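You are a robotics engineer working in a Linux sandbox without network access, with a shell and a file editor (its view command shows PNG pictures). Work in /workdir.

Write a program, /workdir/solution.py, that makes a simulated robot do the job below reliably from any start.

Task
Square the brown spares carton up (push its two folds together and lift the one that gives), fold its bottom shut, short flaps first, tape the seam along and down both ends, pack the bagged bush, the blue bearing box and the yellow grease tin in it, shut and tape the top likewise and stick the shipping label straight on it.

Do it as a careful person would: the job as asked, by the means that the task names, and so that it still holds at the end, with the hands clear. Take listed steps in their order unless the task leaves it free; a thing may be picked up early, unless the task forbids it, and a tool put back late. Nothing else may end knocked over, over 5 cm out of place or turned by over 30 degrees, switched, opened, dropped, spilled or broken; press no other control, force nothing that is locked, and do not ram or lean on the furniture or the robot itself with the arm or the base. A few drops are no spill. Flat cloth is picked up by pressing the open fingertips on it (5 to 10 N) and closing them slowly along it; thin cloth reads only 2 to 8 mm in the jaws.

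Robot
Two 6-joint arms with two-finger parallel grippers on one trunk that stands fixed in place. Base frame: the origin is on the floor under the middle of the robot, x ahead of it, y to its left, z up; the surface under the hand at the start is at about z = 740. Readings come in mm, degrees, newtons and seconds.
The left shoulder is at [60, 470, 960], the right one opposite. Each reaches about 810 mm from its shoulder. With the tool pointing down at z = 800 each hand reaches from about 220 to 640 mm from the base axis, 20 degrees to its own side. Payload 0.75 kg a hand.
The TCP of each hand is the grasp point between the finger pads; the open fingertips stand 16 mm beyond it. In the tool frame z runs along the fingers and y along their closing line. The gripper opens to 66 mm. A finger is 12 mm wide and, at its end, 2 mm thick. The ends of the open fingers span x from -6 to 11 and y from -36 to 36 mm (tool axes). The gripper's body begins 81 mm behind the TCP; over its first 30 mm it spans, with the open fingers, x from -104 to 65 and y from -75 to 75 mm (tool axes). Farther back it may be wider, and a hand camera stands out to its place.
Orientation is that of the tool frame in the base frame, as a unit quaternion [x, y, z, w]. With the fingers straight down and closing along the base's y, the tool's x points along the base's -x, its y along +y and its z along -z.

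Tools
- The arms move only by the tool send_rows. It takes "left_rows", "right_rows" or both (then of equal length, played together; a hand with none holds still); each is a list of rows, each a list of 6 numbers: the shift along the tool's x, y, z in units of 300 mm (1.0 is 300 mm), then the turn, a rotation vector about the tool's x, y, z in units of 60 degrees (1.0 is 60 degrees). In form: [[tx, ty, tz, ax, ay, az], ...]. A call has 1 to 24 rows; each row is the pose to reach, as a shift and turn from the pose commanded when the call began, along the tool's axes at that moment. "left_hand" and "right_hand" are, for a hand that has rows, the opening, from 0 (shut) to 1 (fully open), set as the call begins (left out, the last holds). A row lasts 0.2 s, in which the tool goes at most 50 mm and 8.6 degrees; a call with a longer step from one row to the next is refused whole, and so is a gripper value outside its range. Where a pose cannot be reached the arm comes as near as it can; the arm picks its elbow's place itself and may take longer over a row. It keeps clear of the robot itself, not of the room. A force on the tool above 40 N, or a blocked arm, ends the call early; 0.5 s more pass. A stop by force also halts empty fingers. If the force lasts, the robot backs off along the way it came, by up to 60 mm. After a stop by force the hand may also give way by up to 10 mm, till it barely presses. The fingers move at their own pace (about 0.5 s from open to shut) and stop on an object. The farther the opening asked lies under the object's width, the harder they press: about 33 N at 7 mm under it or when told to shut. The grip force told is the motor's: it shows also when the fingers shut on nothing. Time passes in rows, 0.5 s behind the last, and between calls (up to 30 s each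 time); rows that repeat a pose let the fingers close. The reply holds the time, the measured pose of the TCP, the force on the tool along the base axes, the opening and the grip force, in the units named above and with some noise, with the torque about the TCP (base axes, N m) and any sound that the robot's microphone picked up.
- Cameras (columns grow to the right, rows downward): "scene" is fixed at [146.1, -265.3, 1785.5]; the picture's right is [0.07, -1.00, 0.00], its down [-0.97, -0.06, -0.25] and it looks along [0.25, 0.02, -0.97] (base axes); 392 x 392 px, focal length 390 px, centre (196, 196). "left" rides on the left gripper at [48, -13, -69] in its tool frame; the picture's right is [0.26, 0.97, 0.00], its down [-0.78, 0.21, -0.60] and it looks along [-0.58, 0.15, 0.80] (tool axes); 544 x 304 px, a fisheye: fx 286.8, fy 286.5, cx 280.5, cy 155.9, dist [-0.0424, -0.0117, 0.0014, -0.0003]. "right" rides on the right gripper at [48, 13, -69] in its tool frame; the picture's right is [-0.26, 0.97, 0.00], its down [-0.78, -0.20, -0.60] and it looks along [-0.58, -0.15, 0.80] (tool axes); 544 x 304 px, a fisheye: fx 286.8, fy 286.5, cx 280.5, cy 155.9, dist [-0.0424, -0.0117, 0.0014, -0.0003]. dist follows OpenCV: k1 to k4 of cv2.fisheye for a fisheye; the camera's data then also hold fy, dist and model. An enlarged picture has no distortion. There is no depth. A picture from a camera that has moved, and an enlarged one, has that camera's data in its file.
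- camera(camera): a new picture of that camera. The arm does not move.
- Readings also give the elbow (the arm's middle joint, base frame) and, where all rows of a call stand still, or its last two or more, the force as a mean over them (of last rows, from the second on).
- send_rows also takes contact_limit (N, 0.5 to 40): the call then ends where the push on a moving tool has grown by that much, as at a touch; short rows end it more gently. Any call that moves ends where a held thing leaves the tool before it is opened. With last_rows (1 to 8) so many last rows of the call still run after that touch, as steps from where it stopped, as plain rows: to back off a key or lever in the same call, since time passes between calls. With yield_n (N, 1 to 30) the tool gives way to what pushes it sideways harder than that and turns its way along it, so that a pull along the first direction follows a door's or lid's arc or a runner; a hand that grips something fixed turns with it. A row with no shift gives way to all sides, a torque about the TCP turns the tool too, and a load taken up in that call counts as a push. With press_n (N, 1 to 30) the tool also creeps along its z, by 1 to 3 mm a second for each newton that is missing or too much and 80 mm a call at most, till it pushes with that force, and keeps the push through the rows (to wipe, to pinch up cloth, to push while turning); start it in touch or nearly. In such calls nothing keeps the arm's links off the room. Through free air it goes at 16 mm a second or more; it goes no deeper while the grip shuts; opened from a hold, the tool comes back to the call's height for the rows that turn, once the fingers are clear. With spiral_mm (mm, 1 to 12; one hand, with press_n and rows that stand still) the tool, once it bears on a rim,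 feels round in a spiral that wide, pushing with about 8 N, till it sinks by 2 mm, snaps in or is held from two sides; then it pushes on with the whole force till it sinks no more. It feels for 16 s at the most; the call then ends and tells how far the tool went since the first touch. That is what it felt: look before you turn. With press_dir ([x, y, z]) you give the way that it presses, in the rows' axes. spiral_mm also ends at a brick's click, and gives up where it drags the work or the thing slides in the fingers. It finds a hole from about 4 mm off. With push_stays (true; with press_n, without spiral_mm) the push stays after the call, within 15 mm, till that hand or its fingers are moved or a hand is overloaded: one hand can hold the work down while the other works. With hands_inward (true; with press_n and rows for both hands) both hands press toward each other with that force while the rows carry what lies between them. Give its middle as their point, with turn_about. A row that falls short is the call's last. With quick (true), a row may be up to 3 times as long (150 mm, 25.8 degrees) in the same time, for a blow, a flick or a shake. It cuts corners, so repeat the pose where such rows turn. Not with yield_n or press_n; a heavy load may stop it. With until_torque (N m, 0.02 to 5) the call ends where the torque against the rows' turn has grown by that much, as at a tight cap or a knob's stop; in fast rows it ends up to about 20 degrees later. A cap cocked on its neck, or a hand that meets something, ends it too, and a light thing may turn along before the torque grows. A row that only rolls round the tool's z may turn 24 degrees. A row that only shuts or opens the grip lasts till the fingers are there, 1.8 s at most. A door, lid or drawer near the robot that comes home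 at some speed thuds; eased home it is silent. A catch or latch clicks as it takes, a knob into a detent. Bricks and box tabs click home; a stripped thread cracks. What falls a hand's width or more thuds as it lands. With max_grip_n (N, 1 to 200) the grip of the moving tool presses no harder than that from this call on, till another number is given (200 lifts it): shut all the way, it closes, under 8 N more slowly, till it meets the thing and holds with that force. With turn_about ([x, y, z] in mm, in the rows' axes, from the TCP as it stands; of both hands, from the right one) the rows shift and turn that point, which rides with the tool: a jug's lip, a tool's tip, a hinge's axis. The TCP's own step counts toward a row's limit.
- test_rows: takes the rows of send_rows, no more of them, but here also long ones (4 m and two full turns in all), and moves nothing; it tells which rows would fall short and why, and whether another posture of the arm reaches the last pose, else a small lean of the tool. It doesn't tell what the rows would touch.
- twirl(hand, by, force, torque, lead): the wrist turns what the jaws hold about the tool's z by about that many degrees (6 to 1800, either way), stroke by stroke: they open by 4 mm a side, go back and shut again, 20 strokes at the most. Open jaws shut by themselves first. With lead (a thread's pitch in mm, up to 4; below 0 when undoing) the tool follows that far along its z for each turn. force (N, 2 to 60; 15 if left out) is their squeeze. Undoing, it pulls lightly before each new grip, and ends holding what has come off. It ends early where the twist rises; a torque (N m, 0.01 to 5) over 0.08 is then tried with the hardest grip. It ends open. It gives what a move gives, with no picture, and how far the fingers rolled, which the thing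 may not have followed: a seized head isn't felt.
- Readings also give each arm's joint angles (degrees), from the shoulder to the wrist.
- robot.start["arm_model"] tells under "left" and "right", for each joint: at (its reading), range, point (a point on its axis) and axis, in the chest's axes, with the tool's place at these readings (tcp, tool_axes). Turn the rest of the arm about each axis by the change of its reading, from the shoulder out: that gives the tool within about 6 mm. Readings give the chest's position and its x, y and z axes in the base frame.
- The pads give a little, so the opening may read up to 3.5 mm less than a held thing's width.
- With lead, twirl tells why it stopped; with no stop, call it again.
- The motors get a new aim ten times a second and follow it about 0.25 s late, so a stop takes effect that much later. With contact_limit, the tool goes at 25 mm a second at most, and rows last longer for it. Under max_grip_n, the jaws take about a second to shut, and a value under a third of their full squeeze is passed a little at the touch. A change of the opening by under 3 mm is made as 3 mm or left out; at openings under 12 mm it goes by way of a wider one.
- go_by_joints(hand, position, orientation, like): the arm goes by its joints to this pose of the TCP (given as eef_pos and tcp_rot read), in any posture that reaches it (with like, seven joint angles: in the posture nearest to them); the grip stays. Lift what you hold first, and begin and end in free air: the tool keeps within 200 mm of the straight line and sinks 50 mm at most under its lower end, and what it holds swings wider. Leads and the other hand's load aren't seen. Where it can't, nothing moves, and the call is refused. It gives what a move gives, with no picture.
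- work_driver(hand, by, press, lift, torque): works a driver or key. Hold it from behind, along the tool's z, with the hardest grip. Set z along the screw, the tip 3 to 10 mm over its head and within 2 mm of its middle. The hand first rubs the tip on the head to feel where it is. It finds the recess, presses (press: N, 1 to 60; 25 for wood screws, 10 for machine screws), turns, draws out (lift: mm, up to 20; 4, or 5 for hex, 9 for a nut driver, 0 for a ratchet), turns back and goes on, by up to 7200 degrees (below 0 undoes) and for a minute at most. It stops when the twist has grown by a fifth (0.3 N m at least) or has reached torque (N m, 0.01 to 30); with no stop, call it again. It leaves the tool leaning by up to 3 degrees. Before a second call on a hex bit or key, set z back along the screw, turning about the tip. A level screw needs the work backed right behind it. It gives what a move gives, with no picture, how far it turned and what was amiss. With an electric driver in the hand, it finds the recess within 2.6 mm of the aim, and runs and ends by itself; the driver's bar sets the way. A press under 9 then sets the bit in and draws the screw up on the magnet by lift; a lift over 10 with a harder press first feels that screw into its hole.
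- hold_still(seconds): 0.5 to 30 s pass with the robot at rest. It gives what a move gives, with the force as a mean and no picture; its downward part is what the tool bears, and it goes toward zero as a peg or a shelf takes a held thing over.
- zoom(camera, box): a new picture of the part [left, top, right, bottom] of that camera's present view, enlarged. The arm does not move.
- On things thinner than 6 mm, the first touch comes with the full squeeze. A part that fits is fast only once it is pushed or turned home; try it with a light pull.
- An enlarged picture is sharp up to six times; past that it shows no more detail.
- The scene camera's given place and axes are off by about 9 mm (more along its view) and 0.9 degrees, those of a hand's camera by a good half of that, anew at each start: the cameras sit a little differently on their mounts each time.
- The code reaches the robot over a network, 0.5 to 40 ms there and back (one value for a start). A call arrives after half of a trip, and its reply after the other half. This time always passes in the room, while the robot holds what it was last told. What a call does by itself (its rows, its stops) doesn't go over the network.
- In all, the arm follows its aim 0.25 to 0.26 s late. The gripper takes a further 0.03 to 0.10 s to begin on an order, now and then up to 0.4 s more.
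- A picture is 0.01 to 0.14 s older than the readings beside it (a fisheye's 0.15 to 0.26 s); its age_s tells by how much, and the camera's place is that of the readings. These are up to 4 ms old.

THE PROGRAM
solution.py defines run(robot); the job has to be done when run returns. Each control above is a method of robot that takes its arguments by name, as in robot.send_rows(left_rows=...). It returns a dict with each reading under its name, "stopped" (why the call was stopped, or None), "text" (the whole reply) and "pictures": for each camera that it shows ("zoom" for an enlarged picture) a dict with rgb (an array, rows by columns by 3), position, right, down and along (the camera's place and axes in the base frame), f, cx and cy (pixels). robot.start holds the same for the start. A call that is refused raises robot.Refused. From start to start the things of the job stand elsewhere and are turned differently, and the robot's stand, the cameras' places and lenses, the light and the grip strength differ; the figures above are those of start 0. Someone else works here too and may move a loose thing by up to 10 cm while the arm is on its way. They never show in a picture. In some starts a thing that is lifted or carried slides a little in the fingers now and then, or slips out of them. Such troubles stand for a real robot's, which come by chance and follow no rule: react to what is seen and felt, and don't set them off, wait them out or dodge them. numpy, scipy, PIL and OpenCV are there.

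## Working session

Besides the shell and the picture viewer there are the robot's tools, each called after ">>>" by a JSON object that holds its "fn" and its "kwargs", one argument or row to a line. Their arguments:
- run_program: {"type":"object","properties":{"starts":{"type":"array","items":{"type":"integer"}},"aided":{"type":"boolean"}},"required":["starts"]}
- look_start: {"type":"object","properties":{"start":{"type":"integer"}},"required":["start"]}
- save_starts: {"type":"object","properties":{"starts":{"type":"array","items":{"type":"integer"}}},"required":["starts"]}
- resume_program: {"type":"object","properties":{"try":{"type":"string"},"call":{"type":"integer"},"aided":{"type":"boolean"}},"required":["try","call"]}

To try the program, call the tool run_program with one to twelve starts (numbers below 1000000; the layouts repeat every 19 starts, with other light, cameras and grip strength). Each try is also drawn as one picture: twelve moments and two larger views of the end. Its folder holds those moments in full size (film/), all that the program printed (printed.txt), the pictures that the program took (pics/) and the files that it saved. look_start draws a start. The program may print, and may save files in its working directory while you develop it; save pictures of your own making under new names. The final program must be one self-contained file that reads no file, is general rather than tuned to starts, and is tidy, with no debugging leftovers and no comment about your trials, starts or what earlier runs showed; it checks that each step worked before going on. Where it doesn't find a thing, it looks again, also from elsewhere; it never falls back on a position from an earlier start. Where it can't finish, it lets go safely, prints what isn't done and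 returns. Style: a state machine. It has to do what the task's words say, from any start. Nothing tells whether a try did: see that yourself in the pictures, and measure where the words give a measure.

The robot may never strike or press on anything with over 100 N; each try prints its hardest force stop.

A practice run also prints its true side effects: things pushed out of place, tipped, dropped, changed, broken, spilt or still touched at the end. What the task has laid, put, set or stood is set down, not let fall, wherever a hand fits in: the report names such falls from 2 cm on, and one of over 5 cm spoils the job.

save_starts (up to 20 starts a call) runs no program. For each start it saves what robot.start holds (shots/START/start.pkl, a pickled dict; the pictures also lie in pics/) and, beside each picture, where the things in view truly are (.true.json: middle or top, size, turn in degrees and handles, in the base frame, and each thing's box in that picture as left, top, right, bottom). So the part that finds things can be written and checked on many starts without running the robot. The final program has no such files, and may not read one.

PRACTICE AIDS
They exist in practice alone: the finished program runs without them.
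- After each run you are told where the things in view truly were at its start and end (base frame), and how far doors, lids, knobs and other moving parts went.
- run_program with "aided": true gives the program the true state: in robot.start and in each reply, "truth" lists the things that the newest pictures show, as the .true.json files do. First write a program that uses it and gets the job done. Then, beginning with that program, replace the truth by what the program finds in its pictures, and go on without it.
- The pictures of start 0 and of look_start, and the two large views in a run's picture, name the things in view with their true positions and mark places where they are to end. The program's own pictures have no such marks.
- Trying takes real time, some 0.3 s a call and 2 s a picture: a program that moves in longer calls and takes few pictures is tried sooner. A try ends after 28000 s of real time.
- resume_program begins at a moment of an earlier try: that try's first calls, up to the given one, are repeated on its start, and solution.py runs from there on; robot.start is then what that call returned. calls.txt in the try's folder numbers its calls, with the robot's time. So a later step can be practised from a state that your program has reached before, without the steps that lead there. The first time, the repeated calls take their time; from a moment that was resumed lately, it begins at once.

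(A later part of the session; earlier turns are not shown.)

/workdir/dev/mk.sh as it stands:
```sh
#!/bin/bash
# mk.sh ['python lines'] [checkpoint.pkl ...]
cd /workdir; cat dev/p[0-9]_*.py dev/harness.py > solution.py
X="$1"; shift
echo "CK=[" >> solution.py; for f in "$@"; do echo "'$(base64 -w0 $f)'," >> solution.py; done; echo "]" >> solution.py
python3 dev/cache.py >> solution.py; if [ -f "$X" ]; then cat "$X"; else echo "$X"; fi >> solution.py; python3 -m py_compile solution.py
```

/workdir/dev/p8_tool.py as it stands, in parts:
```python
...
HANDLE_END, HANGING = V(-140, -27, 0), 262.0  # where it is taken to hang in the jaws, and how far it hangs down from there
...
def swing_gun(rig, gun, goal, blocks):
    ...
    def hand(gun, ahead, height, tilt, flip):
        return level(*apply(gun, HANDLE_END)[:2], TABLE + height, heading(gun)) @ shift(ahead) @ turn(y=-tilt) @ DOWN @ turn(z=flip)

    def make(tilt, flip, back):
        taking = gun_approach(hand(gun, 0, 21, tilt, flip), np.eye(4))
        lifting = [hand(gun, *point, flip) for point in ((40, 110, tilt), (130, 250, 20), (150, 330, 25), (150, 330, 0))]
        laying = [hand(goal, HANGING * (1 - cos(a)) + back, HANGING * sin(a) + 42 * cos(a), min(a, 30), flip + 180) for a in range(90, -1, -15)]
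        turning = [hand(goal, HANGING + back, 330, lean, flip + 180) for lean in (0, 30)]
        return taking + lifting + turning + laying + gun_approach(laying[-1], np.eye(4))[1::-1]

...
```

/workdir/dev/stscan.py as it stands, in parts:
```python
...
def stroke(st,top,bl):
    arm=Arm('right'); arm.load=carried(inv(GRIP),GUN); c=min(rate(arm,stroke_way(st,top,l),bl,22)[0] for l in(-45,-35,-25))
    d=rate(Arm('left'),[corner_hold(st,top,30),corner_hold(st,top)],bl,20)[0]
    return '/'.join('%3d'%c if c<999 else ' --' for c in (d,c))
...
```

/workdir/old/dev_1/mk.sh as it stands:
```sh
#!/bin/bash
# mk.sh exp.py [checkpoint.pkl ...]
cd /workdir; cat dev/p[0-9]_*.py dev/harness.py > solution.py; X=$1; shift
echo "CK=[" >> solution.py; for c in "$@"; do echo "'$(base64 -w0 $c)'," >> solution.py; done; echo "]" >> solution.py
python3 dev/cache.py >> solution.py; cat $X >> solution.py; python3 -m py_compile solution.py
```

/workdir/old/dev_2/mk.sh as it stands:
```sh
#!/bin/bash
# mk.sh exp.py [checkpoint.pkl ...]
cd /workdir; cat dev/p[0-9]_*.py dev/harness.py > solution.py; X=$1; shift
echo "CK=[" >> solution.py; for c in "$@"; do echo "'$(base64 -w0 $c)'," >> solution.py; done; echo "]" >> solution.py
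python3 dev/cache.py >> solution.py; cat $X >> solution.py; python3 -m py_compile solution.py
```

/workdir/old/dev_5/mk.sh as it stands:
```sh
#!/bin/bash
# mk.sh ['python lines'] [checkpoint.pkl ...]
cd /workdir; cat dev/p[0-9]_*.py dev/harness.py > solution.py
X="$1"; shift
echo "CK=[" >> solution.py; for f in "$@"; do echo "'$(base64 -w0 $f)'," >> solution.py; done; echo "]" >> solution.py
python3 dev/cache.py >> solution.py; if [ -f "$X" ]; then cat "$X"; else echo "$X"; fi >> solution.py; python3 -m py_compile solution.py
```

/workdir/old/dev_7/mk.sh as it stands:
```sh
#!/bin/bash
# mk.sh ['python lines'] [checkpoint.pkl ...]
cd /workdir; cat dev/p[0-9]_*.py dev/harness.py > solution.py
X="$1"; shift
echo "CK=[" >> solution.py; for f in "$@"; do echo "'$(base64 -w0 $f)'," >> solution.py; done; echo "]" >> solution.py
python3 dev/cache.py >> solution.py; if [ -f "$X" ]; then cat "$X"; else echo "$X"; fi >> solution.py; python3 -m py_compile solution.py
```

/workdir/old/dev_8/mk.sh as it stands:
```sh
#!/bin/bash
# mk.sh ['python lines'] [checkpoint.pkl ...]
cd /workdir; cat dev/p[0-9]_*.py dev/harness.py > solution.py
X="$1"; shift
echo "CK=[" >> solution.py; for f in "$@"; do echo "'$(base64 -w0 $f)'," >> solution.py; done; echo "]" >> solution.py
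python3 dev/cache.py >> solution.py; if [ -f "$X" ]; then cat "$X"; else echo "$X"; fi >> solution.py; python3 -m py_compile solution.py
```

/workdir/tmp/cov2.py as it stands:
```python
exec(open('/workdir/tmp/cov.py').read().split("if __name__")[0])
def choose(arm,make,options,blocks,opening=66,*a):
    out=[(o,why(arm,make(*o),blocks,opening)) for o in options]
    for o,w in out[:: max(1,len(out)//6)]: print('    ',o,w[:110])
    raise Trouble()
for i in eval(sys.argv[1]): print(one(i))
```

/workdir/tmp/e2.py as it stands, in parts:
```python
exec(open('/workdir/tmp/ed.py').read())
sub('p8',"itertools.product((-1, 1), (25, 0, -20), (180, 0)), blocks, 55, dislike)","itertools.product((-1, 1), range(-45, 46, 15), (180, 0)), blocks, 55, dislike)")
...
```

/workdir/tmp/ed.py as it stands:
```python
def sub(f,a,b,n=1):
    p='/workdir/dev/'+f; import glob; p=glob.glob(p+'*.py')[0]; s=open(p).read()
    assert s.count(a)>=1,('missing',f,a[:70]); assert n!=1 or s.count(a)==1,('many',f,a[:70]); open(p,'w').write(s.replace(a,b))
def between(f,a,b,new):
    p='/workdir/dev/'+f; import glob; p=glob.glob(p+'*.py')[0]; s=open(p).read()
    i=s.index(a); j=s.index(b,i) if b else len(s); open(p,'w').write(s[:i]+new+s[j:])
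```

```bash
cd /workdir && cat > tmp/e3.py <<'E'
exec(open('/workdir/tmp/ed.py').read())
sub('p8',"turning = [hand(goal, HANGING + back, 330, lean, flip + 180) for lean in (0, 30)]","turning = [hand(goal, ahead + back, 330, lean, flip + 180) for ahead, lean in ((150, 0), (HANGING, 30))]")
E
python3 tmp/e3.py; time python3 tmp/cov.py "range(240)" v; python3 tmp/cov2.py "[24,144]"
```

```text
rest 0 42 / 42 t max 0.2
rest 1 46 / 51 t max 1.3
rest 2 80 / 82 t max 0.5
rest 3 65 / 65 t max 0.4
6 16 1 NO [ 549. -742.] 135 [ 629. -860.] 0.2
63 2 1 NO [ 574. -680.] -178 [ 714. -703.] 0.1
109 18 2 NO [ 498. -512.] 119 [ 567. -635.] 0.2
125 18 1 NO [ 248. -535.] 65 [ 164. -650.] 0.9
174 16 1 NO [ 462. -587.] 148 [ 566. -683.] 0.2
196 10 1 NO [ 498. -440.] -27 [ 385. -354.] 0.7
205 18 2 NO [ 464. -424.] -37 [ 351. -340.] 0.3
     (25, 180, 0) reach@0
     (25, 0, 50) reach@0
     (0, 180, -50) room 39(b0@5/46) jolt 12@21 marg 6(q5@16) q5 39 q3 47 | room 39(b0@5/46) jolt 358@8 marg -17(q5@16) q5 42 q3 4
     (0, 0, -100) room 39(b0@5/45) jolt 11@38 marg 6(q5@16) q5 36 q3 56 | room 39(b0@5/45) jolt 358@8 marg -17(q5@16) q5 39 q3 5
     (-20, 0, 0) reach@23/47 | reach@23/47
     (-35, 180, 50) reach@25/50 | reach@25/50
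     (-35, 0, -50) room 34(b0@5/47) jolt 23@8 marg 6(q5@17) q5 17 q3 47 | room 34(b0@5/47) jolt 356@19 marg -17(q5@17) q5 20 q3 4
(24, 10, np.int64(1), 'NO', array([ 425., -636.]), -178, array([ 566., -657.]), 1.4)
     (25, 180, 0) reach@35/59 | reach@35/59
     (25, 0, 50) reach@32/59 | reach@32/59
     (0, 180, -50) room 39(b0@5/59) jolt 11@19 marg 23(q5@35) q5 23 q3 47 | room 39(b0@5/59) jolt 349@31 marg -6(q6@32) q5 26 q3 
     (0, 0, -100) room 39(b0@5/59) jolt 349@31 marg -3(q6@32) q5 23 q3 64 | room 39(b0@5/59) jolt 11@19 marg -3(q4@0) q5 26 q3 6
     (-20, 0, 0) reach@35/59 | reach@35/59
     (-35, 180, 50) reach@33/60 | reach@33/60
     (-35, 0, -50) room 34(b0@5/60) jolt 349@32 marg -6(q6@33) q5 39 q3 47 | room 34(b0@5/60) jolt 353@11 marg -3(q4@20) q5 42 q3
(144, 10, np.int64(1), 'NO', array([ 414., -552.]), 33, array([ 282., -605.]), 2.4)
real	0m40.401s
user	1m18.040s
sys	0m0.132s
```

```bash
cd /workdir && dev/mk.sh 'CACHE=False' && cp -r dev old/dev_9
```

```text
(no output)
```

>>> {"fn": "run_program", "kwargs": {
  "starts": [1,29,37,34,135,26,8,31],
  "aided": true
}}

```text
start 1: the program ran to its end; ended at 1746 s after 998 calls; force stops 0; side effects: none; picture: runs/094_start1/film.png
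truly, at the start (base frame, mm): bagged bush middle [269.0, 177.0, 760.0], turned 1.0 degrees; brown spares carton inside top [365.0, -146.0, 828.0], turned -111.0 degrees; blue bearing box middle [232.0, -16.0, 751.0], turned -180.0 degrees; yellow grease tin middle [282.0, 89.0, 755.0], turned -171.0 degrees; shipping label middle [418.0, 45.0, 815.0], turned -91.0 degrees; brown spares carton left wall middle [419.0, -129.0, 749.0], turned to 2.0 degrees (shut 90.0, open 0.0); brown spares carton front bottom flap middle [319.0, -129.0, 742.0], turned to 0.0 degrees (shut 90.0, open 0.0); brown spares carton left bottom flap middle [335.0, -97.0, 749.0], turned to 0.0 degrees (shut 90.0, open 0.0); brown spares carton back wall middle [347.0, -321.0, 752.0], turned to 178.0 degrees (shut 90.0, open 0.0); brown spares carton left top flap middle [503.0, -161.0, 749.0], turned to 0.0 degrees (shut 90.0, open 0.0); brown spares carton front top flap middle [495.0, -195.0, 742.0], turned to 0.0 degrees (shut 90.0, open 0.0); brown spares carton back bottom flap middle [259.0, -288.0, 752.0], turned to 0.0 degrees (shut 90.0, open 0.0); label feeder middle [444.0, 45.0, 777.0], turned -91.0 degrees; brown spares carton back top flap middle [435.0, -354.0, 752.0], turned to 0.0 degrees (shut 90.0, open 0.0); carton leaflet middle [727.0, -214.0, 873.0], turned -86.0 degrees
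truly, at the end (base frame, mm): brown spares carton middle [431.0, -166.0, 792.0], turned -65.0 degrees; shipping label middle [323.0, -224.0, 845.0], turned -154.0 degrees; red tape gun middle [439.0, -644.0, 769.0], turned 8.0 degrees
truly, parts that move: brown spares carton left wall turns from 90 (shut) to 0 (open) degrees: 2 at the start, 2 to 135 on the way, 87.7 at the end; brown spares carton front bottom flap turns from 90 (shut) to 0 (open) degrees: 0 at the start, 0 to 90.3 on the way, 90 at the end; brown spares carton left bottom flap turns from 90 (shut) to 0 (open) degrees: 0 at the start, 0 to 172 on the way, 89.7 at the end; brown spares carton back wall turns from 90 (shut) to 0 (open) degrees: 178 at the start, 45 to 178 on the way, 92.3 at the end; brown spares carton left top flap turns from 90 (shut) to 0 (open) degrees: 0 at the start, 0 to 172 on the way, 90 at the end; brown spares carton front top flap turns from 90 (shut) to 0 (open) degrees: 0 at the start, 0 to 90.3 on the way, 90.2 at the end; brown spares carton back bottom flap turns from 90 (shut) to 0 (open) degrees: 0 at the start, 0 to 90.3 on the way, 90 at the end; brown spares carton back top flap turns from 90 (shut) to 0 (open) degrees: 0 at the start, -0.7 to 90.3 on the way, 89.9 at the end
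take_gun: stopped in row 13 (right hand): the held thing left the tool; the commanded pose is now the measured one
take_gun: stopped in row 5 (right hand): the held thing left the tool; the commanded pose is now the measured one
take_gun: stopped in row 10 (right hand): the held thing left the tool; the commanded pose is now the measured one
pack: stopped in row 3 (right hand): the held thing left the tool; the commanded pose is now the measured one
take_gun: stopped in row 7 (right hand): the held thing left the tool; the commanded pose is now the measured one
check_tape: the tape does not cover the seam and both ends
Done.

start 29: the program ran to its end; ended at 1677 s after 956 calls; force stops 0; side effects: none; picture: runs/094_start29/film.png
truly, at the start (base frame, mm): bagged bush middle [431.0, 41.0, 760.0], turned -36.0 degrees; brown spares carton inside top [425.0, -245.0, 828.0], turned -90.0 degrees; blue bearing box middle [551.0, 107.0, 751.0], turned -136.0 degrees; yellow grease tin middle [454.0, 125.0, 755.0], turned -27.0 degrees; shipping label middle [600.0, -20.0, 815.0], turned -90.0 degrees; green tote tag middle [370.0, 555.0, 783.0], turned -90.0 degrees; divider stand middle [483.0, 590.0, 753.0], turned -90.0 degrees; cross divider middle [535.0, 614.0, 768.0], turned 0.0 degrees; cross divider middle [535.0, 566.0, 768.0], turned 0.0 degrees; cross divider middle [535.0, 518.0, 768.0], turned 0.0 degrees; brown spares carton back wall middle [470.0, -415.0, 752.0], turned to 178.0 degrees (shut 90.0, open 0.0); brown spares carton back bottom flap middle [376.0, -415.0, 752.0], turned to 0.0 degrees (shut 90.0, open 0.0); brown spares carton back top flap middle [564.0, -415.0, 752.0], turned to 0.0 degrees (shut 90.0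, open 0.0); brown spares carton front bottom flap middle [376.0, -245.0, 742.0], turned to 0.0 degrees (shut 90.0, open 0.0); brown spares carton left wall middle [470.0, -210.0, 749.0], turned to 2.0 degrees (shut 90.0, open 0.0); brown spares carton left bottom flap middle [380.0, -210.0, 749.0], turned to 0.0 degrees (shut 90.0, open 0.0)
truly, at the end (base frame, mm): brown spares carton middle [476.0, -127.0, 792.0], turned -57.0 degrees; shipping label middle [600.0, -20.0, 815.0], turned -90.0 degrees; green tote tag middle [370.0, 555.0, 783.0], turned -90.0 degrees; cross divider middle [535.0, 518.0, 768.0], turned 0.0 degrees; divider stand middle [483.0, 590.0, 753.0], turned -90.0 degrees; cross divider middle [535.0, 566.0, 768.0], turned 0.0 degrees; cross divider middle [535.0, 614.0, 768.0], turned 0.0 degrees; red tape gun middle [492.0, -666.0, 769.0], turned 12.0 degrees
truly, parts that move: brown spares carton back wall turns from 90 (shut) to 0 (open) degrees: 178 at the start, 45 to 178 on the way, 91.8 at the end; brown spares carton back bottom flap turns from 90 (shut) to 0 (open) degrees: 0 at the start, 0 to 90.3 on the way, 90 at the end; brown spares carton back top flap turns from 90 (shut) to 0 (open) degrees: 0 at the start, -14.6 to 90.3 on the way, 90.3 at the end; brown spares carton front bottom flap turns from 90 (shut) to 0 (open) degrees: 0 at the start, 0 to 90.3 on the way, 90 at the end; brown spares carton left wall turns from 90 (shut) to 0 (open) degrees: 2 at the start, 2 to 135.1 on the way, 88.2 at the end; brown spares carton left bottom flap turns from 90 (shut) to 0 (open) degrees: 0 at the start, 0 to 172 on the way, 89.7 at the end; brown spares carton front top flap turns from 90 (shut) to 0 (open) degrees: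 0 at the start, -1.2 to 90.3 on the way, 90.3 at the end; brown spares carton left top flap turns from 90 (shut) to 0 (open) degrees: 0 at the start, 0 to 172 on the way, 90.1 at the end
tape: the roller is stuck on the seam
check_tape: the tape does not cover the seam and both ends
fold_longs: a long flap does not go down
tape: the roller does not meet the carton's end
check_tape: the tape does not cover the seam and both ends
tape: the roller does not meet the carton's end
check_tape: the tape does not cover the seam and both ends
tape: the roller does not meet the carton's end
check_tape: the tape does not cover the seam and both ends
Not done: shut and tape its top; stick the label on

start 37: the program ran to its end; ended at 1222 s after 715 calls; force stops 0; side effects: none; picture: runs/094_start37/film.png
truly, at the start (base frame, mm): brown spares carton middle [380.0, -111.0, 742.0], turned -80.0 degrees; bagged bush middle [367.0, 85.0, 760.0], turned -115.0 degrees; brown spares carton inside top [336.0, -118.0, 828.0], turned -80.0 degrees; blue bearing box middle [273.0, 157.0, 751.0], turned -152.0 degrees; yellow grease tin middle [394.0, 191.0, 755.0], turned 133.0 degrees; shipping label middle [535.0, 135.0, 815.0], turned -120.0 degrees; label feeder middle [558.0, 122.0, 777.0], turned -120.0 degrees; brown spares carton left bottom flap middle [285.0, -92.0, 749.0], turned to 0.0 degrees (shut 90.0, open 0.0); brown spares carton front bottom flap middle [288.0, -127.0, 742.0], turned to 0.0 degrees (shut 90.0, open 0.0); brown spares carton left wall middle [374.0, -76.0, 749.0], turned to 2.0 degrees (shut 90.0, open 0.0); brown spares carton left top flap middle [462.0, -60.0, 749.0], turned to 0.0 degrees (shut 90.0, open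 0.0); brown spares carton front top flap middle [472.0, -94.0, 742.0], turned to 0.0 degrees (shut 90.0, open 0.0); brown spares carton back bottom flap middle [318.0, -294.0, 752.0], turned to 0.0 degrees (shut 90.0, open 0.0); brown spares carton back wall middle [410.0, -278.0, 752.0], turned to 178.0 degrees (shut 90.0, open 0.0); brown spares carton back top flap middle [503.0, -261.0, 752.0], turned to 0.0 degrees (shut 90.0, open 0.0)
truly, at the end (base frame, mm): brown spares carton middle [429.0, -146.0, 792.0], turned -62.0 degrees; shipping label middle [389.0, -175.0, 845.0], turned -152.0 degrees; cross divider middle [435.0, 668.0, 768.0], turned 0.0 degrees; divider stand middle [383.0, 740.0, 753.0], turned -90.0 degrees
truly, parts that move: brown spares carton left bottom flap turns from 90 (shut) to 0 (open) degrees: 0 at the start, 0 to 172 on the way, 89.7 at the end; brown spares carton front bottom flap turns from 90 (shut) to 0 (open) degrees: 0 at the start, 0 to 90.3 on the way, 90 at the end; brown spares carton left wall turns from 90 (shut) to 0 (open) degrees: 2 at the start, 2 to 135.1 on the way, 87.7 at the end; brown spares carton left top flap turns from 90 (shut) to 0 (open) degrees: 0 at the start, 0 to 172 on the way, 90 at the end; brown spares carton front top flap turns from 90 (shut) to 0 (open) degrees: 0 at the start, -0.5 to 90.3 on the way, 90.2 at the end; brown spares carton back bottom flap turns from 90 (shut) to 0 (open) degrees: 0 at the start, 0 to 90.3 on the way, 90 at the end; brown spares carton back wall turns from 90 (shut) to 0 (open) degrees: 178 at the start, 45 to 178 on the way, 92.3 at the end; brown spares carton back top flap turns from 90 (shut) to 0 (open) degrees: 0 at the start, 0 to 90.3 on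 the way, 89.7 at the end
take_gun: stopped in row 11 (right hand): the held thing left the tool; the commanded pose is now the measured one
Done.

start 34: the program ran to its end; ended at 1499 s after 856 calls; force stops 0; side effects: none; picture: runs/094_start34/film.png
truly, at the start (base frame, mm): brown spares carton middle [320.0, -45.0, 742.0], turned -90.0 degrees; bagged bush middle [311.0, 337.0, 760.0], turned 94.0 degrees; brown spares carton inside top [275.0, -45.0, 828.0], turned -90.0 degrees; blue bearing box middle [373.0, 262.0, 751.0], turned -104.0 degrees; yellow grease tin middle [337.0, 143.0, 755.0], turned -172.0 degrees; shipping label middle [450.0, 180.0, 815.0], turned -90.0 degrees; brown spares carton left wall middle [320.0, -10.0, 749.0], turned to 2.0 degrees (shut 90.0, open 0.0); brown spares carton left top flap middle [410.0, -10.0, 749.0], turned to 0.0 degrees (shut 90.0, open 0.0); label feeder middle [476.0, 180.0, 777.0], turned -90.0 degrees; brown spares carton front top flap middle [414.0, -45.0, 742.0], turned to 0.0 degrees (shut 90.0, open 0.0); brown spares carton left bottom flap middle [230.0, -10.0, 749.0], turned to 0.0 degrees (shut 90.0, open 0.0); brown spares carton front bottom flap middle [226.0, -45.0, 742.0], turned to 0.0 degrees (shut 90.0, open 0.0); brown spares carton back wall middle [320.0, -215.0, 752.0], turned to 178.0 degrees (shut 90.0, open 0.0); brown spares carton back top flap middle [414.0, -215.0, 752.0], turned to 0.0 degrees (shut 90.0, open 0.0); brown spares carton back bottom flap middle [226.0, -215.0, 752.0], turned to 0.0 degrees (shut 90.0, open 0.0); carton leaflet middle [709.0, -150.0, 873.0], turned -90.0 degrees
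truly, at the end (base frame, mm): brown spares carton middle [436.0, -139.0, 792.0], turned -61.0 degrees; shipping label middle [329.0, -203.0, 845.0], turned -147.0 degrees; red tape gun middle [356.0, -465.0, 769.0], turned 10.0 degrees; label feeder middle [476.0, 180.0, 777.0], turned -90.0 degrees
truly, parts that move: brown spares carton left wall turns from 90 (shut) to 0 (open) degrees: 2 at the start, 2 to 135.1 on the way, 87.8 at the end; brown spares carton left top flap turns from 90 (shut) to 0 (open) degrees: 0 at the start, 0 to 172 on the way, 91.2 at the end; brown spares carton front top flap turns from 90 (shut) to 0 (open) degrees: 0 at the start, -0.4 to 90.3 on the way, 90.2 at the end; brown spares carton left bottom flap turns from 90 (shut) to 0 (open) degrees: 0 at the start, 0 to 172 on the way, 89.7 at the end; brown spares carton front bottom flap turns from 90 (shut) to 0 (open) degrees: 0 at the start, 0 to 90.3 on the way, 90 at the end; brown spares carton back wall turns from 90 (shut) to 0 (open) degrees: 178 at the start, 45 to 178 on the way, 92.2 at the end; brown spares carton back top flap turns from 90 (shut) to 0 (open) degrees: 0 at the start, -1 to 90.3 on the way, 89.8 at the end; brown spares carton back bottom flap turns from 90 (shut) to 0 (open) degrees: 0 at the start, 0 to 90.3 on the way, 90 at the end
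check_tape: the tape does not cover the seam and both ends
check_tape: the tape does not cover the seam and both ends
check_tape: the tape does not cover the seam and both ends
Not done: shut and tape its top

start 135: the program ran to its end; ended at 1516 s after 875 calls; force stops 0; side effects: none; picture: runs/094_start135/film.png
truly, at the start (base frame, mm): brown spares carton middle [354.0, -200.0, 742.0], turned -99.0 degrees; bagged bush middle [319.0, 103.0, 760.0], turned -63.0 degrees; brown spares carton inside top [310.0, -193.0, 828.0], turned -99.0 degrees; blue bearing box middle [318.0, 8.0, 751.0], turned -166.0 degrees; yellow grease tin middle [414.0, 170.0, 755.0], turned -103.0 degrees; shipping label middle [454.0, 10.0, 815.0], turned -93.0 degrees; brown spares carton back top flap middle [420.0, -383.0, 752.0], turned to 0.0 degrees (shut 90.0, open 0.0); carton leaflet middle [643.0, -319.0, 873.0], turned -91.0 degrees; brown spares carton back wall middle [327.0, -368.0, 752.0], turned to 178.0 degrees (shut 90.0, open 0.0); brown spares carton front top flap middle [446.0, -215.0, 742.0], turned to 0.0 degrees (shut 90.0, open 0.0); label feeder middle [480.0, 9.0, 777.0], turned -93.0 degrees; brown spares carton left top flap middle [448.0, -179.0, 749.0], turned to 0.0 degrees (shut 90.0, open 0.0); brown spares carton back bottom flap middle [234.0, -353.0, 752.0], turned to 0.0 degrees (shut 90.0, open 0.0); brown spares carton left wall middle [359.0, -165.0, 749.0], turned to 2.0 degrees (shut 90.0, open 0.0); red tape gun middle [351.0, -630.0, 769.0], turned -7.0 degrees; brown spares carton front bottom flap middle [261.0, -185.0, 742.0], turned to 0.0 degrees (shut 90.0, open 0.0)
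truly, at the end (base frame, mm): brown spares carton middle [414.0, -150.0, 792.0], turned -63.0 degrees; shipping label middle [309.0, -209.0, 845.0], turned -152.0 degrees; red tape gun middle [354.0, -629.0, 769.0], turned -7.0 degrees
truly, parts that move: brown spares carton back top flap turns from 90 (shut) to 0 (open) degrees: 0 at the start, 0 to 90.3 on the way, 89.9 at the end; brown spares carton back wall turns from 90 (shut) to 0 (open) degrees: 178 at the start, 45 to 178 on the way, 90.9 at the end; brown spares carton front top flap turns from 90 (shut) to 0 (open) degrees: 0 at the start, -2.9 to 90.3 on the way, 90.2 at the end; brown spares carton left top flap turns from 90 (shut) to 0 (open) degrees: 0 at the start, 0 to 172 on the way, 90 at the end; brown spares carton back bottom flap turns from 90 (shut) to 0 (open) degrees: 0 at the start, 0 to 90.3 on the way, 90 at the end; brown spares carton left wall turns from 90 (shut) to 0 (open) degrees: 2 at the start, 2 to 135 on the way, 89.1 at the end; brown spares carton front bottom flap turns from 90 (shut) to 0 (open) degrees: 0 at the start, 0 to 90.3 on the way, 90 at the end; brown spares carton left bottom flap turns from 90 (shut) to 0 (open) degrees: 0 at the start, 0 to 172 on the way, 89.7 at the end
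tape: the gun is caught on the carton's edge
check_tape: the tape does not cover the seam and both ends
check_tape: the tape does not cover the seam and both ends
Done.

start 26: the program ran to its end; ended at 1203 s after 710 calls; force stops 1, the hardest at 41 N; side effects: none; picture: runs/094_start26/film.png
truly, at the start (base frame, mm): bagged bush middle [479.0, 24.0, 760.0], turned 2.0 degrees; brown spares carton inside top [375.0, -145.0, 828.0], turned -90.0 degrees; blue bearing box middle [333.0, 129.0, 751.0], turned 61.0 degrees; yellow grease tin middle [444.0, 146.0, 755.0], turned 51.0 degrees; shipping label middle [550.0, 80.0, 815.0], turned -90.0 degrees; brown spares carton back bottom flap middle [326.0, -315.0, 752.0], turned to 0.0 degrees (shut 90.0, open 0.0); brown spares carton back wall middle [420.0, -315.0, 752.0], turned to 178.0 degrees (shut 90.0, open 0.0); brown spares carton front bottom flap middle [326.0, -145.0, 742.0], turned to 0.0 degrees (shut 90.0, open 0.0); brown spares carton left bottom flap middle [330.0, -110.0, 749.0], turned to 0.0 degrees (shut 90.0, open 0.0); brown spares carton left wall middle [420.0, -110.0, 749.0], turned to 2.0 degrees (shut 90.0, open 0.0); brown spares carton back top flap middle [514.0, -315.0, 752.0], turned to 0.0 degrees (shut 90.0, open 0.0); brown spares carton front top flap middle [514.0, -145.0, 742.0], turned to 0.0 degrees (shut 90.0, open 0.0); brown spares carton left top flap middle [510.0, -110.0, 749.0], turned to 0.0 degrees (shut 90.0, open 0.0); label feeder middle [576.0, 80.0, 777.0], turned -90.0 degrees
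truly, at the end (base frame, mm): brown spares carton middle [469.0, -137.0, 792.0], turned -59.0 degrees; shipping label middle [361.0, -207.0, 845.0], turned -149.0 degrees; red tape gun middle [455.0, -568.0, 769.0], turned 10.0 degrees
truly, parts that move: brown spares carton back bottom flap turns from 90 (shut) to 0 (open) degrees: 0 at the start, 0 to 90.3 on the way, 90 at the end; brown spares carton back wall turns from 90 (shut) to 0 (open) degrees: 178 at the start, 45 to 178 on the way, 90.9 at the end; brown spares carton front bottom flap turns from 90 (shut) to 0 (open) degrees: 0 at the start, 0 to 90.3 on the way, 90 at the end; brown spares carton left bottom flap turns from 90 (shut) to 0 (open) degrees: 0 at the start, 0 to 172 on the way, 89.7 at the end; brown spares carton left wall turns from 90 (shut) to 0 (open) degrees: 2 at the start, 2 to 135.1 on the way, 89.1 at the end; brown spares carton back top flap turns from 90 (shut) to 0 (open) degrees: 0 at the start, -2.6 to 90.3 on the way, 89.8 at the end; brown spares carton front top flap turns from 90 (shut) to 0 (open) degrees: 0 at the start, -11.2 to 90.3 on the way, 90.2 at the end; brown spares carton left top flap turns from 90 (shut) to 0 (open) degrees: 0 at the start, -1.6 to 172 on the way, 90.5 at the end
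fold_longs: a long flap does not go down
pack: stopped (right hand): the force on the tool passed its limit at 41 N (the readings are from after the stop); the commanded pose is now the measured one
tape: the roller does not meet the carton's end
check_tape: the tape does not cover the seam and both ends
Done.

start 8: the program ran to its end; ended at 1292 s after 747 calls; force stops 0; side effects: none; picture: runs/094_start8/film.png
truly, at the start (base frame, mm): brown spares carton middle [355.0, -274.0, 742.0], turned -77.0 degrees; bagged bush middle [329.0, 3.0, 760.0], turned -66.0 degrees; brown spares carton inside top [311.0, -284.0, 828.0], turned -77.0 degrees; blue bearing box middle [396.0, -95.0, 751.0], turned 105.0 degrees; yellow grease tin middle [284.0, 150.0, 755.0], turned -85.0 degrees; shipping label middle [486.0, 5.0, 815.0], turned -97.0 degrees; brown spares carton back wall middle [392.0, -440.0, 752.0], turned to 178.0 degrees (shut 90.0, open 0.0); brown spares carton back bottom flap middle [300.0, -460.0, 752.0], turned to 0.0 degrees (shut 90.0, open 0.0); brown spares carton back top flap middle [483.0, -419.0, 752.0], turned to 0.0 degrees (shut 90.0, open 0.0); brown spares carton left wall middle [347.0, -240.0, 749.0], turned to 2.0 degrees (shut 90.0, open 0.0); brown spares carton front bottom flap middle [263.0, -294.0, 742.0], turned to 0.0 degrees (shut 90.0, open 0.0); brown spares carton front top flap middle [446.0, -253.0, 742.0], turned to 0.0 degrees (shut 90.0, open 0.0); brown spares carton left bottom flap middle [259.0, -259.0, 749.0], turned to 0.0 degrees (shut 90.0, open 0.0); brown spares carton left top flap middle [435.0, -220.0, 749.0], turned to 0.0 degrees (shut 90.0, open 0.0); label feeder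 middle [512.0, 1.0, 777.0], turned -97.0 degrees; red tape gun middle [445.0, -677.0, 769.0], turned 24.0 degrees
truly, at the end (base frame, mm): brown spares carton middle [432.0, -143.0, 792.0], turned -63.0 degrees; shipping label middle [317.0, -210.0, 845.0], turned -154.0 degrees; red tape gun middle [450.0, -679.0, 769.0], turned 21.0 degrees
truly, parts that move: brown spares carton back wall turns from 90 (shut) to 0 (open) degrees: 178 at the start, 45 to 178 on the way, 92.2 at the end; brown spares carton back bottom flap turns from 90 (shut) to 0 (open) degrees: 0 at the start, -1.5 to 90.3 on the way, 90 at the end; brown spares carton back top flap turns from 90 (shut) to 0 (open) degrees: 0 at the start, -0.4 to 90.3 on the way, 89.9 at the end; brown spares carton left wall turns from 90 (shut) to 0 (open) degrees: 2 at the start, 2 to 135 on the way, 87.8 at the end; brown spares carton front bottom flap turns from 90 (shut) to 0 (open) degrees: 0 at the start, -1.4 to 90.3 on the way, 90 at the end; brown spares carton front top flap turns from 90 (shut) to 0 (open) degrees: 0 at the start, -0.1 to 90.3 on the way, 90.2 at the end; brown spares carton left bottom flap turns from 90 (shut) to 0 (open) degrees: 0 at the start, 0 to 172 on the way, 89.7 at the end; brown spares carton left top flap turns from 90 (shut) to 0 (open) degrees: 0 at the start, 0 to 172 on the way, 90 at the end
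take_gun: stopped in row 12 (right hand): the held thing left the tool; the commanded pose is now the measured one
tape: the roller does not meet the carton's end
check_tape: the tape does not cover the seam and both ends
Done.

start 31: the program ran to its end; ended at 772 s after 447 calls; force stops 0; side effects: spares bush was dropped, not set down; bagged bush was let fall 6 cm into its place; picture: runs/094_start31/film.png
truly, at the start (base frame, mm): brown spares carton middle [278.0, -240.0, 742.0], turned -89.0 degrees; bagged bush middle [275.0, 37.0, 760.0], turned -65.0 degrees; brown spares carton inside top [233.0, -241.0, 828.0], turned -89.0 degrees; blue bearing box middle [240.0, 118.0, 751.0], turned -20.0 degrees; yellow grease tin middle [332.0, 224.0, 755.0], turned 155.0 degrees; shipping label middle [378.0, 24.0, 815.0], turned -74.0 degrees; brown spares carton back top flap middle [376.0, -407.0, 752.0], turned to 0.0 degrees (shut 90.0, open 0.0); brown spares carton back wall middle [282.0, -410.0, 752.0], turned to 178.0 degrees (shut 90.0, open 0.0); carton leaflet middle [620.0, -392.0, 873.0], turned -91.0 degrees; label feeder middle [403.0, 31.0, 777.0], turned -74.0 degrees; brown spares carton front top flap middle [372.0, -237.0, 742.0], turned to 0.0 degrees (shut 90.0, open 0.0); red tape gun middle [341.0, -632.0, 769.0], turned 31.0 degrees; brown spares carton back bottom flap middle [188.0, -412.0, 752.0], turned to 0.0 degrees (shut 90.0, open 0.0); brown spares carton left top flap middle [367.0, -202.0, 749.0], turned to 0.0 degrees (shut 90.0, open 0.0); brown spares carton left wall middle [277.0, -205.0, 749.0], turned to 2.0 degrees (shut 90.0, open 0.0); brown spares carton front bottom flap middle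 [184.0, -242.0, 742.0], turned to 0.0 degrees (shut 90.0, open 0.0)
truly, at the end (base frame, mm): brown spares carton middle [405.0, -182.0, 792.0], turned -70.0 degrees; bagged bush middle [216.0, 63.0, 760.0], turned -60.0 degrees; brown spares carton inside top [323.0, -211.0, 748.0], turned -70.0 degrees; blue bearing box middle [240.0, 118.0, 751.0], turned -20.0 degrees; yellow grease tin middle [332.0, 224.0, 755.0], turned 155.0 degrees; shipping label middle [378.0, 24.0, 815.0], turned -74.0 degrees; red tape gun middle [404.0, -696.0, 769.0], turned 13.0 degrees
truly, parts that move: brown spares carton back top flap turns from 90 (shut) to 0 (open) degrees: 0 at the start, 0 to 2.9 on the way, 0.6 at the end; brown spares carton back wall turns from 90 (shut) to 0 (open) degrees: 178 at the start, 45 to 178 on the way, 91.9 at the end; brown spares carton front top flap turns from 90 (shut) to 0 (open) degrees: 0 at the start, -0.2 to 1.4 on the way, 0.9 at the end; brown spares carton back bottom flap turns from 90 (shut) to 0 (open) degrees: 0 at the start, 0 to 90.3 on the way, 90.1 at the end; brown spares carton left top flap turns from 90 (shut) to 0 (open) degrees: 0 at the start, 0 to 0 on the way, -0 at the end; brown spares carton left wall turns from 90 (shut) to 0 (open) degrees: 2 at the start, 2 to 135 on the way, 88.1 at the end; brown spares carton front bottom flap turns from 90 (shut) to 0 (open) degrees: 0 at the start, 0 to 90.3 on the way, 90 at the end; brown spares carton right bottom flap turns from 90 (shut) to 0 (open) degrees: -0 at the start, -0 to 172 on the way, 89.9 at the end
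pack: stopped in row 7 (left hand): the held thing left the tool; the commanded pose is now the measured one
pack: the fingers came down on the bagged bush
pack: the fingers came down on the bagged bush
pack: the fingers came down on the bagged bush
pack: the fingers came down on the bagged bush
Not done: pack the bagged bush; pack the blue bearing box; pack the yellow grease tin; shut and tape its top; stick the label on
```

```bash
cd /workdir; cat tmp/strokes.py | head -40; python3 tmp/strokes.py 094 | cut -c1-200
```

```text
import re,glob,sys
for f in sorted(glob.glob('runs/%s_start*/log.txt'%sys.argv[1])):
    cur=None
    for l in open(f):
        if 'gun in hand' in l:
            m=re.findall(r'-?\d+\.?\d*',l); cur=dict(piv=float(m[7]) if len(m)>7 else None,a={},b={},g=None,lean=None)
        if cur is None: continue
        if 'INHAND' in l: cur['g']=l.split()[-1]
        m=re.match(r'# \d+ \[\s*(\S+)\s+(\S+)\s+(\S+?)\s*\] \[\s*(\S+)\s+(\S+?)\s*\] roller \[\s*(\S+)\s+(\S+)\s+(\S+?)\s*\] w (\S+) felt (\S+)',l)
        if m:
            y,z,lean,fy,fz,rx,ry,rz,w,felt=map(float,m.groups())
            if abs(fy)>=5:
                cur['a' if fy>0 else 'b'][z]=(felt,w)
                if fy>0: cur['lean']=lean
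        if l.startswith('TAPE'):
            s=lambda d:' '.join('%.1f'%v[0] for v in d.values())+' w%.1f'%max([v[1] for v in d.values()]+[0])
            print(f.split('/')[1],'g',cur['g'],'piv',cur['piv'],'lean',cur['lean'],'| R',s(cur['a']),'| L',s(cur['b']),'|',l.strip()[5:]); cur=None
094_start1 g 24.6 piv 7.2 lean -50.0 | R 5.1 5.0 4.8 4.2 w22.8 | L 4.0 3.9 4.0 3.0 w22.8 | [100. 100. 100.]
094_start1 g 25.0 piv 6.9 lean -50.0 | R 5.3 5.5 5.6 4.9 w23.4 | L 3.6 3.2 2.9 3.1 w22.8 | [100.   0. 100.]
094_start1 g 24.3 piv 6.1 lean -50.0 | R 5.5 6.2 5.2 4.9 w23.1 | L 3.4 3.2 3.3 3.7 w23.4 | [100. 100. 100.]
094_start135 g 28.6 piv 7.4 lean -50.0 | R 6.0 6.0 5.4 5.5 w21.9 | L 3.8 0.0 w22.7 | [6.8 0.  0. ]
094_start135 g 27.7 piv 4.1 lean -50.0 | R 5.2 5.2 5.6 5.9 w22.4 | L 3.8 3.6 3.9 4.3 w23.2 | [100. 100. 100.]
094_start135 g 28.0 piv 7.1 lean -50.0 | R 5.2 6.4 6.0 5.9 w22.4 | L 4.0 4.0 4.5 3.0 w23.2 | [100.  100.    9.1]
094_start135 g 27.6 piv 0.9 lean -50.0 | R 5.0 5.8 5.5 5.1 w22.4 | L 3.6 3.1 3.6 3.9 w23.0 | [100. 100. 100.]
094_start26 g 32.8 piv -0.8 lean -50.0 | R 6.7 5.2 5.4 5.3 w21.9 | L 6.1 5.5 5.8 5.2 w22.2 | [100. 100. 100.]
094_start26 g 33.1 piv -1.4 lean -50.0 | R 6.2 6.6 6.6 -2.3 w21.9 | L  w0.0 | [  8.5   0.  100. ]
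094_start26 g 33.3 piv -0.8 lean -50.0 | R 6.4 5.6 6.8 6.8 w21.9 | L 5.1 5.0 5.0 5.2 w22.1 | [100. 100. 100.]
094_start29 g 31.5 piv -1.6 lean -50.0 | R 5.0 5.1 5.2 6.1 w21.8 | L  w0.0 | [3.4 0.  0. ]
094_start29 g 32.0 piv -2.1 lean -50.0 | R 5.6 7.1 7.5 7.5 w22.1 | L 5.0 5.1 5.5 5.2 w22.2 | [100. 100. 100.]
094_start29 g 32.3 piv -2.0 lean -50.0 | R 5.3 5.5 5.4 -2.4 w21.8 | L  w0.0 | [ 10.2   0.  100. ]
094_start29 g 31.6 piv -1.1 lean -50.0 | R 6.5 7.1 7.1 -1.3 w22.1 | L  w0.0 | [ 10.2   0.  100. ]
094_start29 g 31.8 piv -2.2 lean -50.0 | R 6.7 6.6 6.9 -1.4 w22.1 | L  w0.0 | [ 10.2   0.  100. ]
094_start31 g 32.9 piv -1.4 lean -50.0 | R 5.0 5.0 5.4 5.0 w21.8 | L 5.4 4.9 5.2 4.3 w21.8 | [100. 100. 100.]
094_start34 g 22.1 piv 9.7 lean -50.0 | R 5.0 5.4 4.6 4.4 w23.2 | L 3.1 3.2 4.2 4.0 w23.2 | [100. 100. 100.]
094_start34 g 21.3 piv 12.7 lean -50.0 | R 4.5 7.0 4.7 5.3 w23.2 | L 2.8 3.4 4.3 2.9 w23.2 | [100.    0.    9.1]
094_start34 g 21.5 piv 10.4 lean -50.0 | R 5.5 5.0 5.0 3.7 w22.7 | L 2.7 2.0 3.2 5.2 w23.2 | [100.    0.   18.2]
094_start34 g 21.9 piv 12.5 lean -50.0 | R 5.2 5.4 3.5 3.3 w23.0 | L 3.1 2.5 3.1 3.8 w23.2 | [100.  100.   27.3]
094_start37 g 23.9 piv 0.0 lean -50.0 | R 5.2 5.7 6.2 6.2 w22.4 | L 4.5 4.4 4.3 4.3 w22.7 | [100. 100. 100.]
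094_start37 g 24.3 piv -0.1 lean -50.0 | R 5.8 5.9 6.6 2.4 w22.4 | L 4.2 3.6 3.9 3.7 w22.7 | [100.  100.   90.9]
094_start8 g 19.5 piv 0.6 lean -50.0 | R 5.2 5.0 5.0 4.1 w22.8 | L 4.0 3.6 4.1 3.4 w22.8 | [100. 100. 100.]
094_start8 g 20.0 piv 2.3 lean -50.0 | R 4.9 5.4 5.6 -1.8 w22.4 | L  w0.0 | [  8.5   0.  100. ]
094_start8 g 20.3 piv 2.2 lean -50.0 | R 5.1 5.8 6.3 6.1 w22.8 | L 2.8 2.8 3.5 3.1 w22.8 | [100. 100. 100.]
```

```bash
cd /workdir && cat > tmp/stroke.sh <<'E'
#!/bin/bash
# stroke.sh RUN n : n-th stroke's log
awk -v n=$2 '/gun in hand/{k++} k==n{print} k==n&&/^TAPE/{exit}' runs/$1/log.txt | grep -E "^#|gun in hand|INHAND|TROUBLE|TAPE|STOP|stance err" | sed -e 's/  */ /g' -e 's/\[ /[/g' -e 's/ \]/]/g' -e 's/roller //' | cut -c1-${3:-120}
E
chmod +x tmp/stroke.sh; grep -n "def inhand" -A12 dev/harness.py | cut -c1-250; tmp/stroke.sh 094_start26 2; echo; tmp/stroke.sh 094_start29 1
```

```text
91:def inhand(g,H):
92-    if not PICS: return
93-    G=g.pose('right')@inv(H); g.look(G[:3,3],400)
94-    for t in g.robot.fresh:
95-        if 'gun' in t['name']:
96-            a=apply(inv(G),V(*t['centre']))-V(-38,-10,0); b=apply(inv(G),V(*t['handles'][0]))-V(-131.4,-27,0)
97-            say('   INHAND mid',a,'handle',b,'roller~',a+(a-b)*1.5,'w',g.width('right'),g.reading['right_grasp_force'])
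98-STOP_AT=None; CACHE=True; PICS=True
99-def run(robot):
100-    job,name=begin(robot); state=getattr(job,name); g=job.rig
101-    every=Counter()
102-    while state and job.visits[state.__name__]<VISITS:
103-        job.visits[state.__name__]+=1
 gun in hand: [-0.3 2.3 6.3] [-0.1 -2.3 1.5 0. -1.4 1.7]
 INHAND mid [2.1 -1.1 -4.] handle [1. -0.1 -4.4] roller~ [3.8 -2.6 -3.5] w 21.8 33.1
# 518 [-165.7 -57. -50.] [0. 0.] [1.4 -166.5 -52.8] w 21.8 felt -0.4 L [-4. 96. 122.]
# 519 [-141.7 -57. -50.] [0. 0.] [0.4 -141.5 -56.] w 21.8 felt -0.8 L [-4. 96. 122.]
# 520 [-135.7 -57. -50.] [5. 0.] [-0. -133.6 -55.6] w 21.8 felt 4.1 L [-4. 96. 122.]
# 521 [-135.7 -57. -50.] [6.6 0.] [-0.1 -133.4 -54.6] w 21.8 felt 6.2 L [-4. 96. 122.]
# 522 [-135.7 -40. -50.] [6.6 0.] [-2.5 -133.5 -42.7] w 21.9 felt 6.6 L [-4. 96. 122.]
# 523 [-135.7 -20. -50.] [6.6 0.] [-3.7 -132.4 -24.2] w 21.9 felt 6.6 L [-4. 96. 122.]
# 524 [-135.7 -4. -50.] [6.6 0.] [0.2 -115.6 8.7] w 21.9 felt -3.3 L [-6. 96. 122.]
# 525 [-130.7 -4. -50.] [6.6 0.] [0.1 -108.1 9.] w 21.8 felt -4.2 L [-6. 96. 122.]
# 526 [-125.7 -4. -50.] [6.6 0.] [-0.1 -103. 8.9] w 21.8 felt -3.3 L [-6. 96. 122.]
# 527 [-120.7 -4. -50.] [6.6 0.] [-0.3 -98.1 8.7] w 21.8 felt -3.2 L [-6. 96. 122.]
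# 528 [-115.7 -4. -50.] [6.6 0.] [-1. -93.6 8.2] w 21.8 felt -3.1 L [-6. 96. 122.]
# 529 [-110.7 -4. -50.] [6.6 0.] [-1.1 -91.4 8.3] w 21.8 felt -2.3 L [-6. 96. 122.]
TROUBLE tape the does not meet the carton's end | expect:117 < on_wall:1830 < run:1866 < tape:2393
#538 down r p [420 -593 761] e [1.6 -0.7 2.6] F [-1 0 -3] w 21.8 q [-30 26 134 113 24 30]
 stance err [-3.2 -7.7 -0.5]
TAPE [8.5 0. 100.]

 gun in hand: [-0. 1.9 4.5] [0.8 -2.5 -0.4 -0.2 -1.6 1.5]
 INHAND mid [0.1 1.8 -4.9] handle [0.1 3.9 -4.5] roller~ [0.2 -1.2 -5.6] w 21.8 31.5
# 261 [-165.7 -57. -50.] [0. 0.] [-1. -167.4 -55.5] w 21.8 felt -0.3 L [-23. 96. 205.]
# 262 [-141.7 -57. -50.] [0. 0.] [-1.7 -142.6 -56.6] w 21.8 felt -0.3 L [-23. 96. 205.]
# 263 [-135.7 -57. -50.] [5. 0.] [-0.1 -134.9 -56.4] w 21.8 felt 4.3 L [-23. 96. 205.]
# 264 [-135.7 -57. -50.] [6.3 0.] [-0.1 -134.1 -56.2] w 21.8 felt 5.0 L [-23. 96. 206.]
# 265 [-135.7 -40. -50.] [6.3 0.] [-2.5 -132.5 -42.8] w 21.8 felt 4.4 L [-24. 97. 206.]
# 266 [-135.7 -40. -50.] [7.5 0.] [-1.6 -131.6 -40.3] w 21.8 felt 5.1 L [-24. 97. 206.]
# 267 [-135.7 -20. -50.] [7.5 0.] [-1.7 -128.7 -21.4] w 21.8 felt 4.3 L [-24. 97. 206.]
# 268 [-135.7 -20. -50.] [8.8 0.] [-1.5 -128.2 -19.2] w 21.8 felt 4.8 L [-24. 97. 206.]
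# 269 [-135.7 -20. -50.] [9.6 0.] [-1. -126.4 -18.] w 21.8 felt 5.2 L [-24. 96. 207.]
# 270 [-135.7 -4. -50.] [9.6 0.] [-1.4 -125.3 -4.1] w 21.8 felt 6.1 L [-24. 96. 207.]
# 273 [-107.6 19. 10.] [0. 0.] [3. -109.2 22.6] w 21.8 felt -0.2 L [-24. 97. 205.]
# 274 [-107.6 14. 10.] [1. -9.] [-5.5 -101.8 9.5] w 21.8 felt 0.1 L [-24. 97. 205.]
# 275 [-75. 9.5 14.] [0. -9.] [-1.3 -78.3 9.4] w 21.8 felt 1.0 L [-24. 97. 205.]
# 276 [-30. 9.4 17.] [0. -9.] [-3.4 -39.9 8.] w 21.8 felt 2.6 L [-24. 97. 205.]
# 277 [10. 8. 18.] [0. -9.] [-1.6 1. 8.6] w 21.8 felt -2.8 L [-24. 97. 205.]
# 282 [50. 8.7 20.] [0. -9.] [-0.7 40.2 8.5] w 21.8 felt -2.7 L [31. 97. 204.]
# 283 [90. 8.5 22.] [0. -9.] [-0.9 75.5 9.4] w 21.8 felt -4.1 L [31. 97. 204.]
# 284 [125.4 9.4 22.] [0. -9.] [2. 87.3 8.8] w 22.1 felt -4.2 L [35. 97. 204.]
# 285 [99.3 20.8 22.] [0. 0.] [-0.2 99.9 21.4] w 21.8 felt 0.1 L [35. 97. 204.]
# 286 [99.3 10.8 22.] [1. -9.] [-1. 90.9 9.4] w 21.9 felt -4.5 L [34. 97. 204.]
# 287 [125.4 9.4 22.] [0. -9.] [1.2 97.1 8.1] w 22.4 felt -5.6 L [34. 98. 203.]
# 288 [109.1 20.1 22.] [0. 0.] [0.1 99.7 21.7] w 21.8 felt -1.4 L [35. 97. 204.]
# 289 [109.1 10.1 22.] [1. -9.] [3.5 98.5 18.5] w 21.9 felt -4.5 L [35. 98. 203.]
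# 290 [125.4 18.5 22.] [0. -9.] [2.3 99.1 19.5] w 22.1 felt -5.5 L [35. 98. 203.]
# 291 [111.1 31.5 22.] [0. 0.] [-0.4 107.7 33.] w 21.8 felt -0.6 L [35. 97. 205.]
# 292 [111.1 21.5 22.] [1. -9.] [1.3 104.6 24.] w 21.9 felt -3.8 L [35. 97. 203.]
TROUBLE tape the is stuck on the seam | on_top:1857 < run:1874 < tape:2393
#302 down r p [461 -687 759] e [-1.1 1.7 1.2] F [-2 1 -2] w 21.8 q [-40 33 115 77 26 68]
 stance err [-2.5 -3. -0.8]
#316 squeeze l p [420 -7 903] e [-0.5 -1.9 3.8] F [-8 14 0] w 0.0 q [42 33 99 112 38 3]
#316 squeeze r p [517 -268 901] e [-2.6 1.3 -1.] F [8 -11 -2] w 49.8 q [2 38 86 68 78 31]
#317 turned l p [333 -61 924] e [0.1 -2.5 5.3] F [-8 10 0] w 0.0 q [56 28 102 128 29 -5]
#317 turned r p [470 -302 919] e [-2.5 -1.1 -3.] F [8 -10 -1] w 49.8 q [-1 34 91 61 88 26]
 stance err [-4.4 -0.7 0.]
TAPE [3.4 0. 0.]
```

```bash
cd /workdir && grep -n -E "^==|stance err|STANCE|TROUBLE|ASTRAY" runs/094_start29/log.txt | sed -n '/fold_shorts/,/check_tape/p' | head -40 | cut -c1-130; for r in 29 26 8 1 34 135 37 31; do echo "$r: $(grep -E '^# [0-9]+ \[ ?(50|90)\. ' runs/094_start$r/log.txt | grep -E '^# [0-9]+ \[ ?50' | sed 's/.*L //' | tr '\n' ' ')"; done
```

```text
121:== fold_shorts #186 t 279
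122:   STANCE [ 401.6 -179.4] 31.1 share 0.86 400 
123:   stance err [-1.6 -0.7 -0.9]
129:== crease_shorts #197 t 301
130:   STANCE [ 399.3 -176.5] 30.4 share 0.87 400 
131:   stance err [-1.6 -2.  -1.6]
136:   STANCE [ 401.1 -173.4] 31.5 share 0.86 400 
137:   stance err [-1.5 -4.6 -1.5]
142:== ready_gun #218 t 345
143:   STANCE [ 402.5 -180. ] 33.2 share 0.87 400 
144:   stance err [-1.7 -4.7 -1.8]
153:== fold_longs #223 t 352
154:   STANCE [ 402.5 -179.9] 33.4 share 0.87 400 
155:   stance err [-1.5 -4.6 -1.6]
170:== take_gun #242 t 384
171:   STANCE [ 424.5 -164.7] 35.6 share 0.59 400 
172:   stance err [-3.1 -2.7 -1.4]
182:== tape #256 t 425
211:TROUBLE tape the roller is stuck on the seam | on_top:1857 < run:1874 < tape:2393
213:== check_tape #309 t 531
544:== fold_shorts #663 t 1158
545:   STANCE [ 400.8 -183.9] 28.7 share 0.94 400 
546:   stance err [-3.6 -4.3 -1.3]
552:== crease_shorts #671 t 1171
553:   STANCE [ 398.5 -181.7] 28.0 share 0.97 400 
554:   stance err [-4.2 -4.8 -2. ]
559:   STANCE [ 399.6 -189.1] 25.3 share 0.97 400 
560:   stance err [-3.5 -4.6 -1.7]
566:== ready_gun #690 t 1204
567:   STANCE [ 404.9 -186.6] 23.5 share 0.97 400 
568:   stance err [-5.  -5.2 -1.5]
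577:   STANCE [ 405.  -186.6] 23.5 share 0.95 400 
578:   stance err [-5.  -5.3 -1.5]
580:ASTRAY [ 0.8 -8.3  0.   0.   0.  -8.5] 0
586:== ready_gun #707 t 1229
587:   STANCE [ 402.9 -183.2] 30.2 share 0.95 400 
588:   stance err [-3.6 -5.  -1.8]
597:== fold_longs #713 t 1238
598:   STANCE [ 402.8 -183.3] 30.1 share 0.95 400 
599:   stance err [-3.8 -5.  -1.9]
29: [ 31.  97. 204.] [ 68.  96. 205.] 
26: [ 65.  95. 205.] [ 66.  95. 122.] 
8: [ 68.  95. 204.] [ 68.  95. 121.] 
1: [ 67.  96. 204.] [ 68.  95. 120.] [ 68.  95. 119.] 
34: [ 69.  95. 205.] [ 67.  95. 120.] [ 67.  95. 120.] [ 66.  94. 121.] 
135: [ 67.  94. 204.] [ 66.  96. 204.] [ 68.  95. 120.] [ 66.  95. 120.] 
37: [ 69.  95. 203.] [ 68.  96. 120.] 
31: [ 69.  94. 204.] 
```

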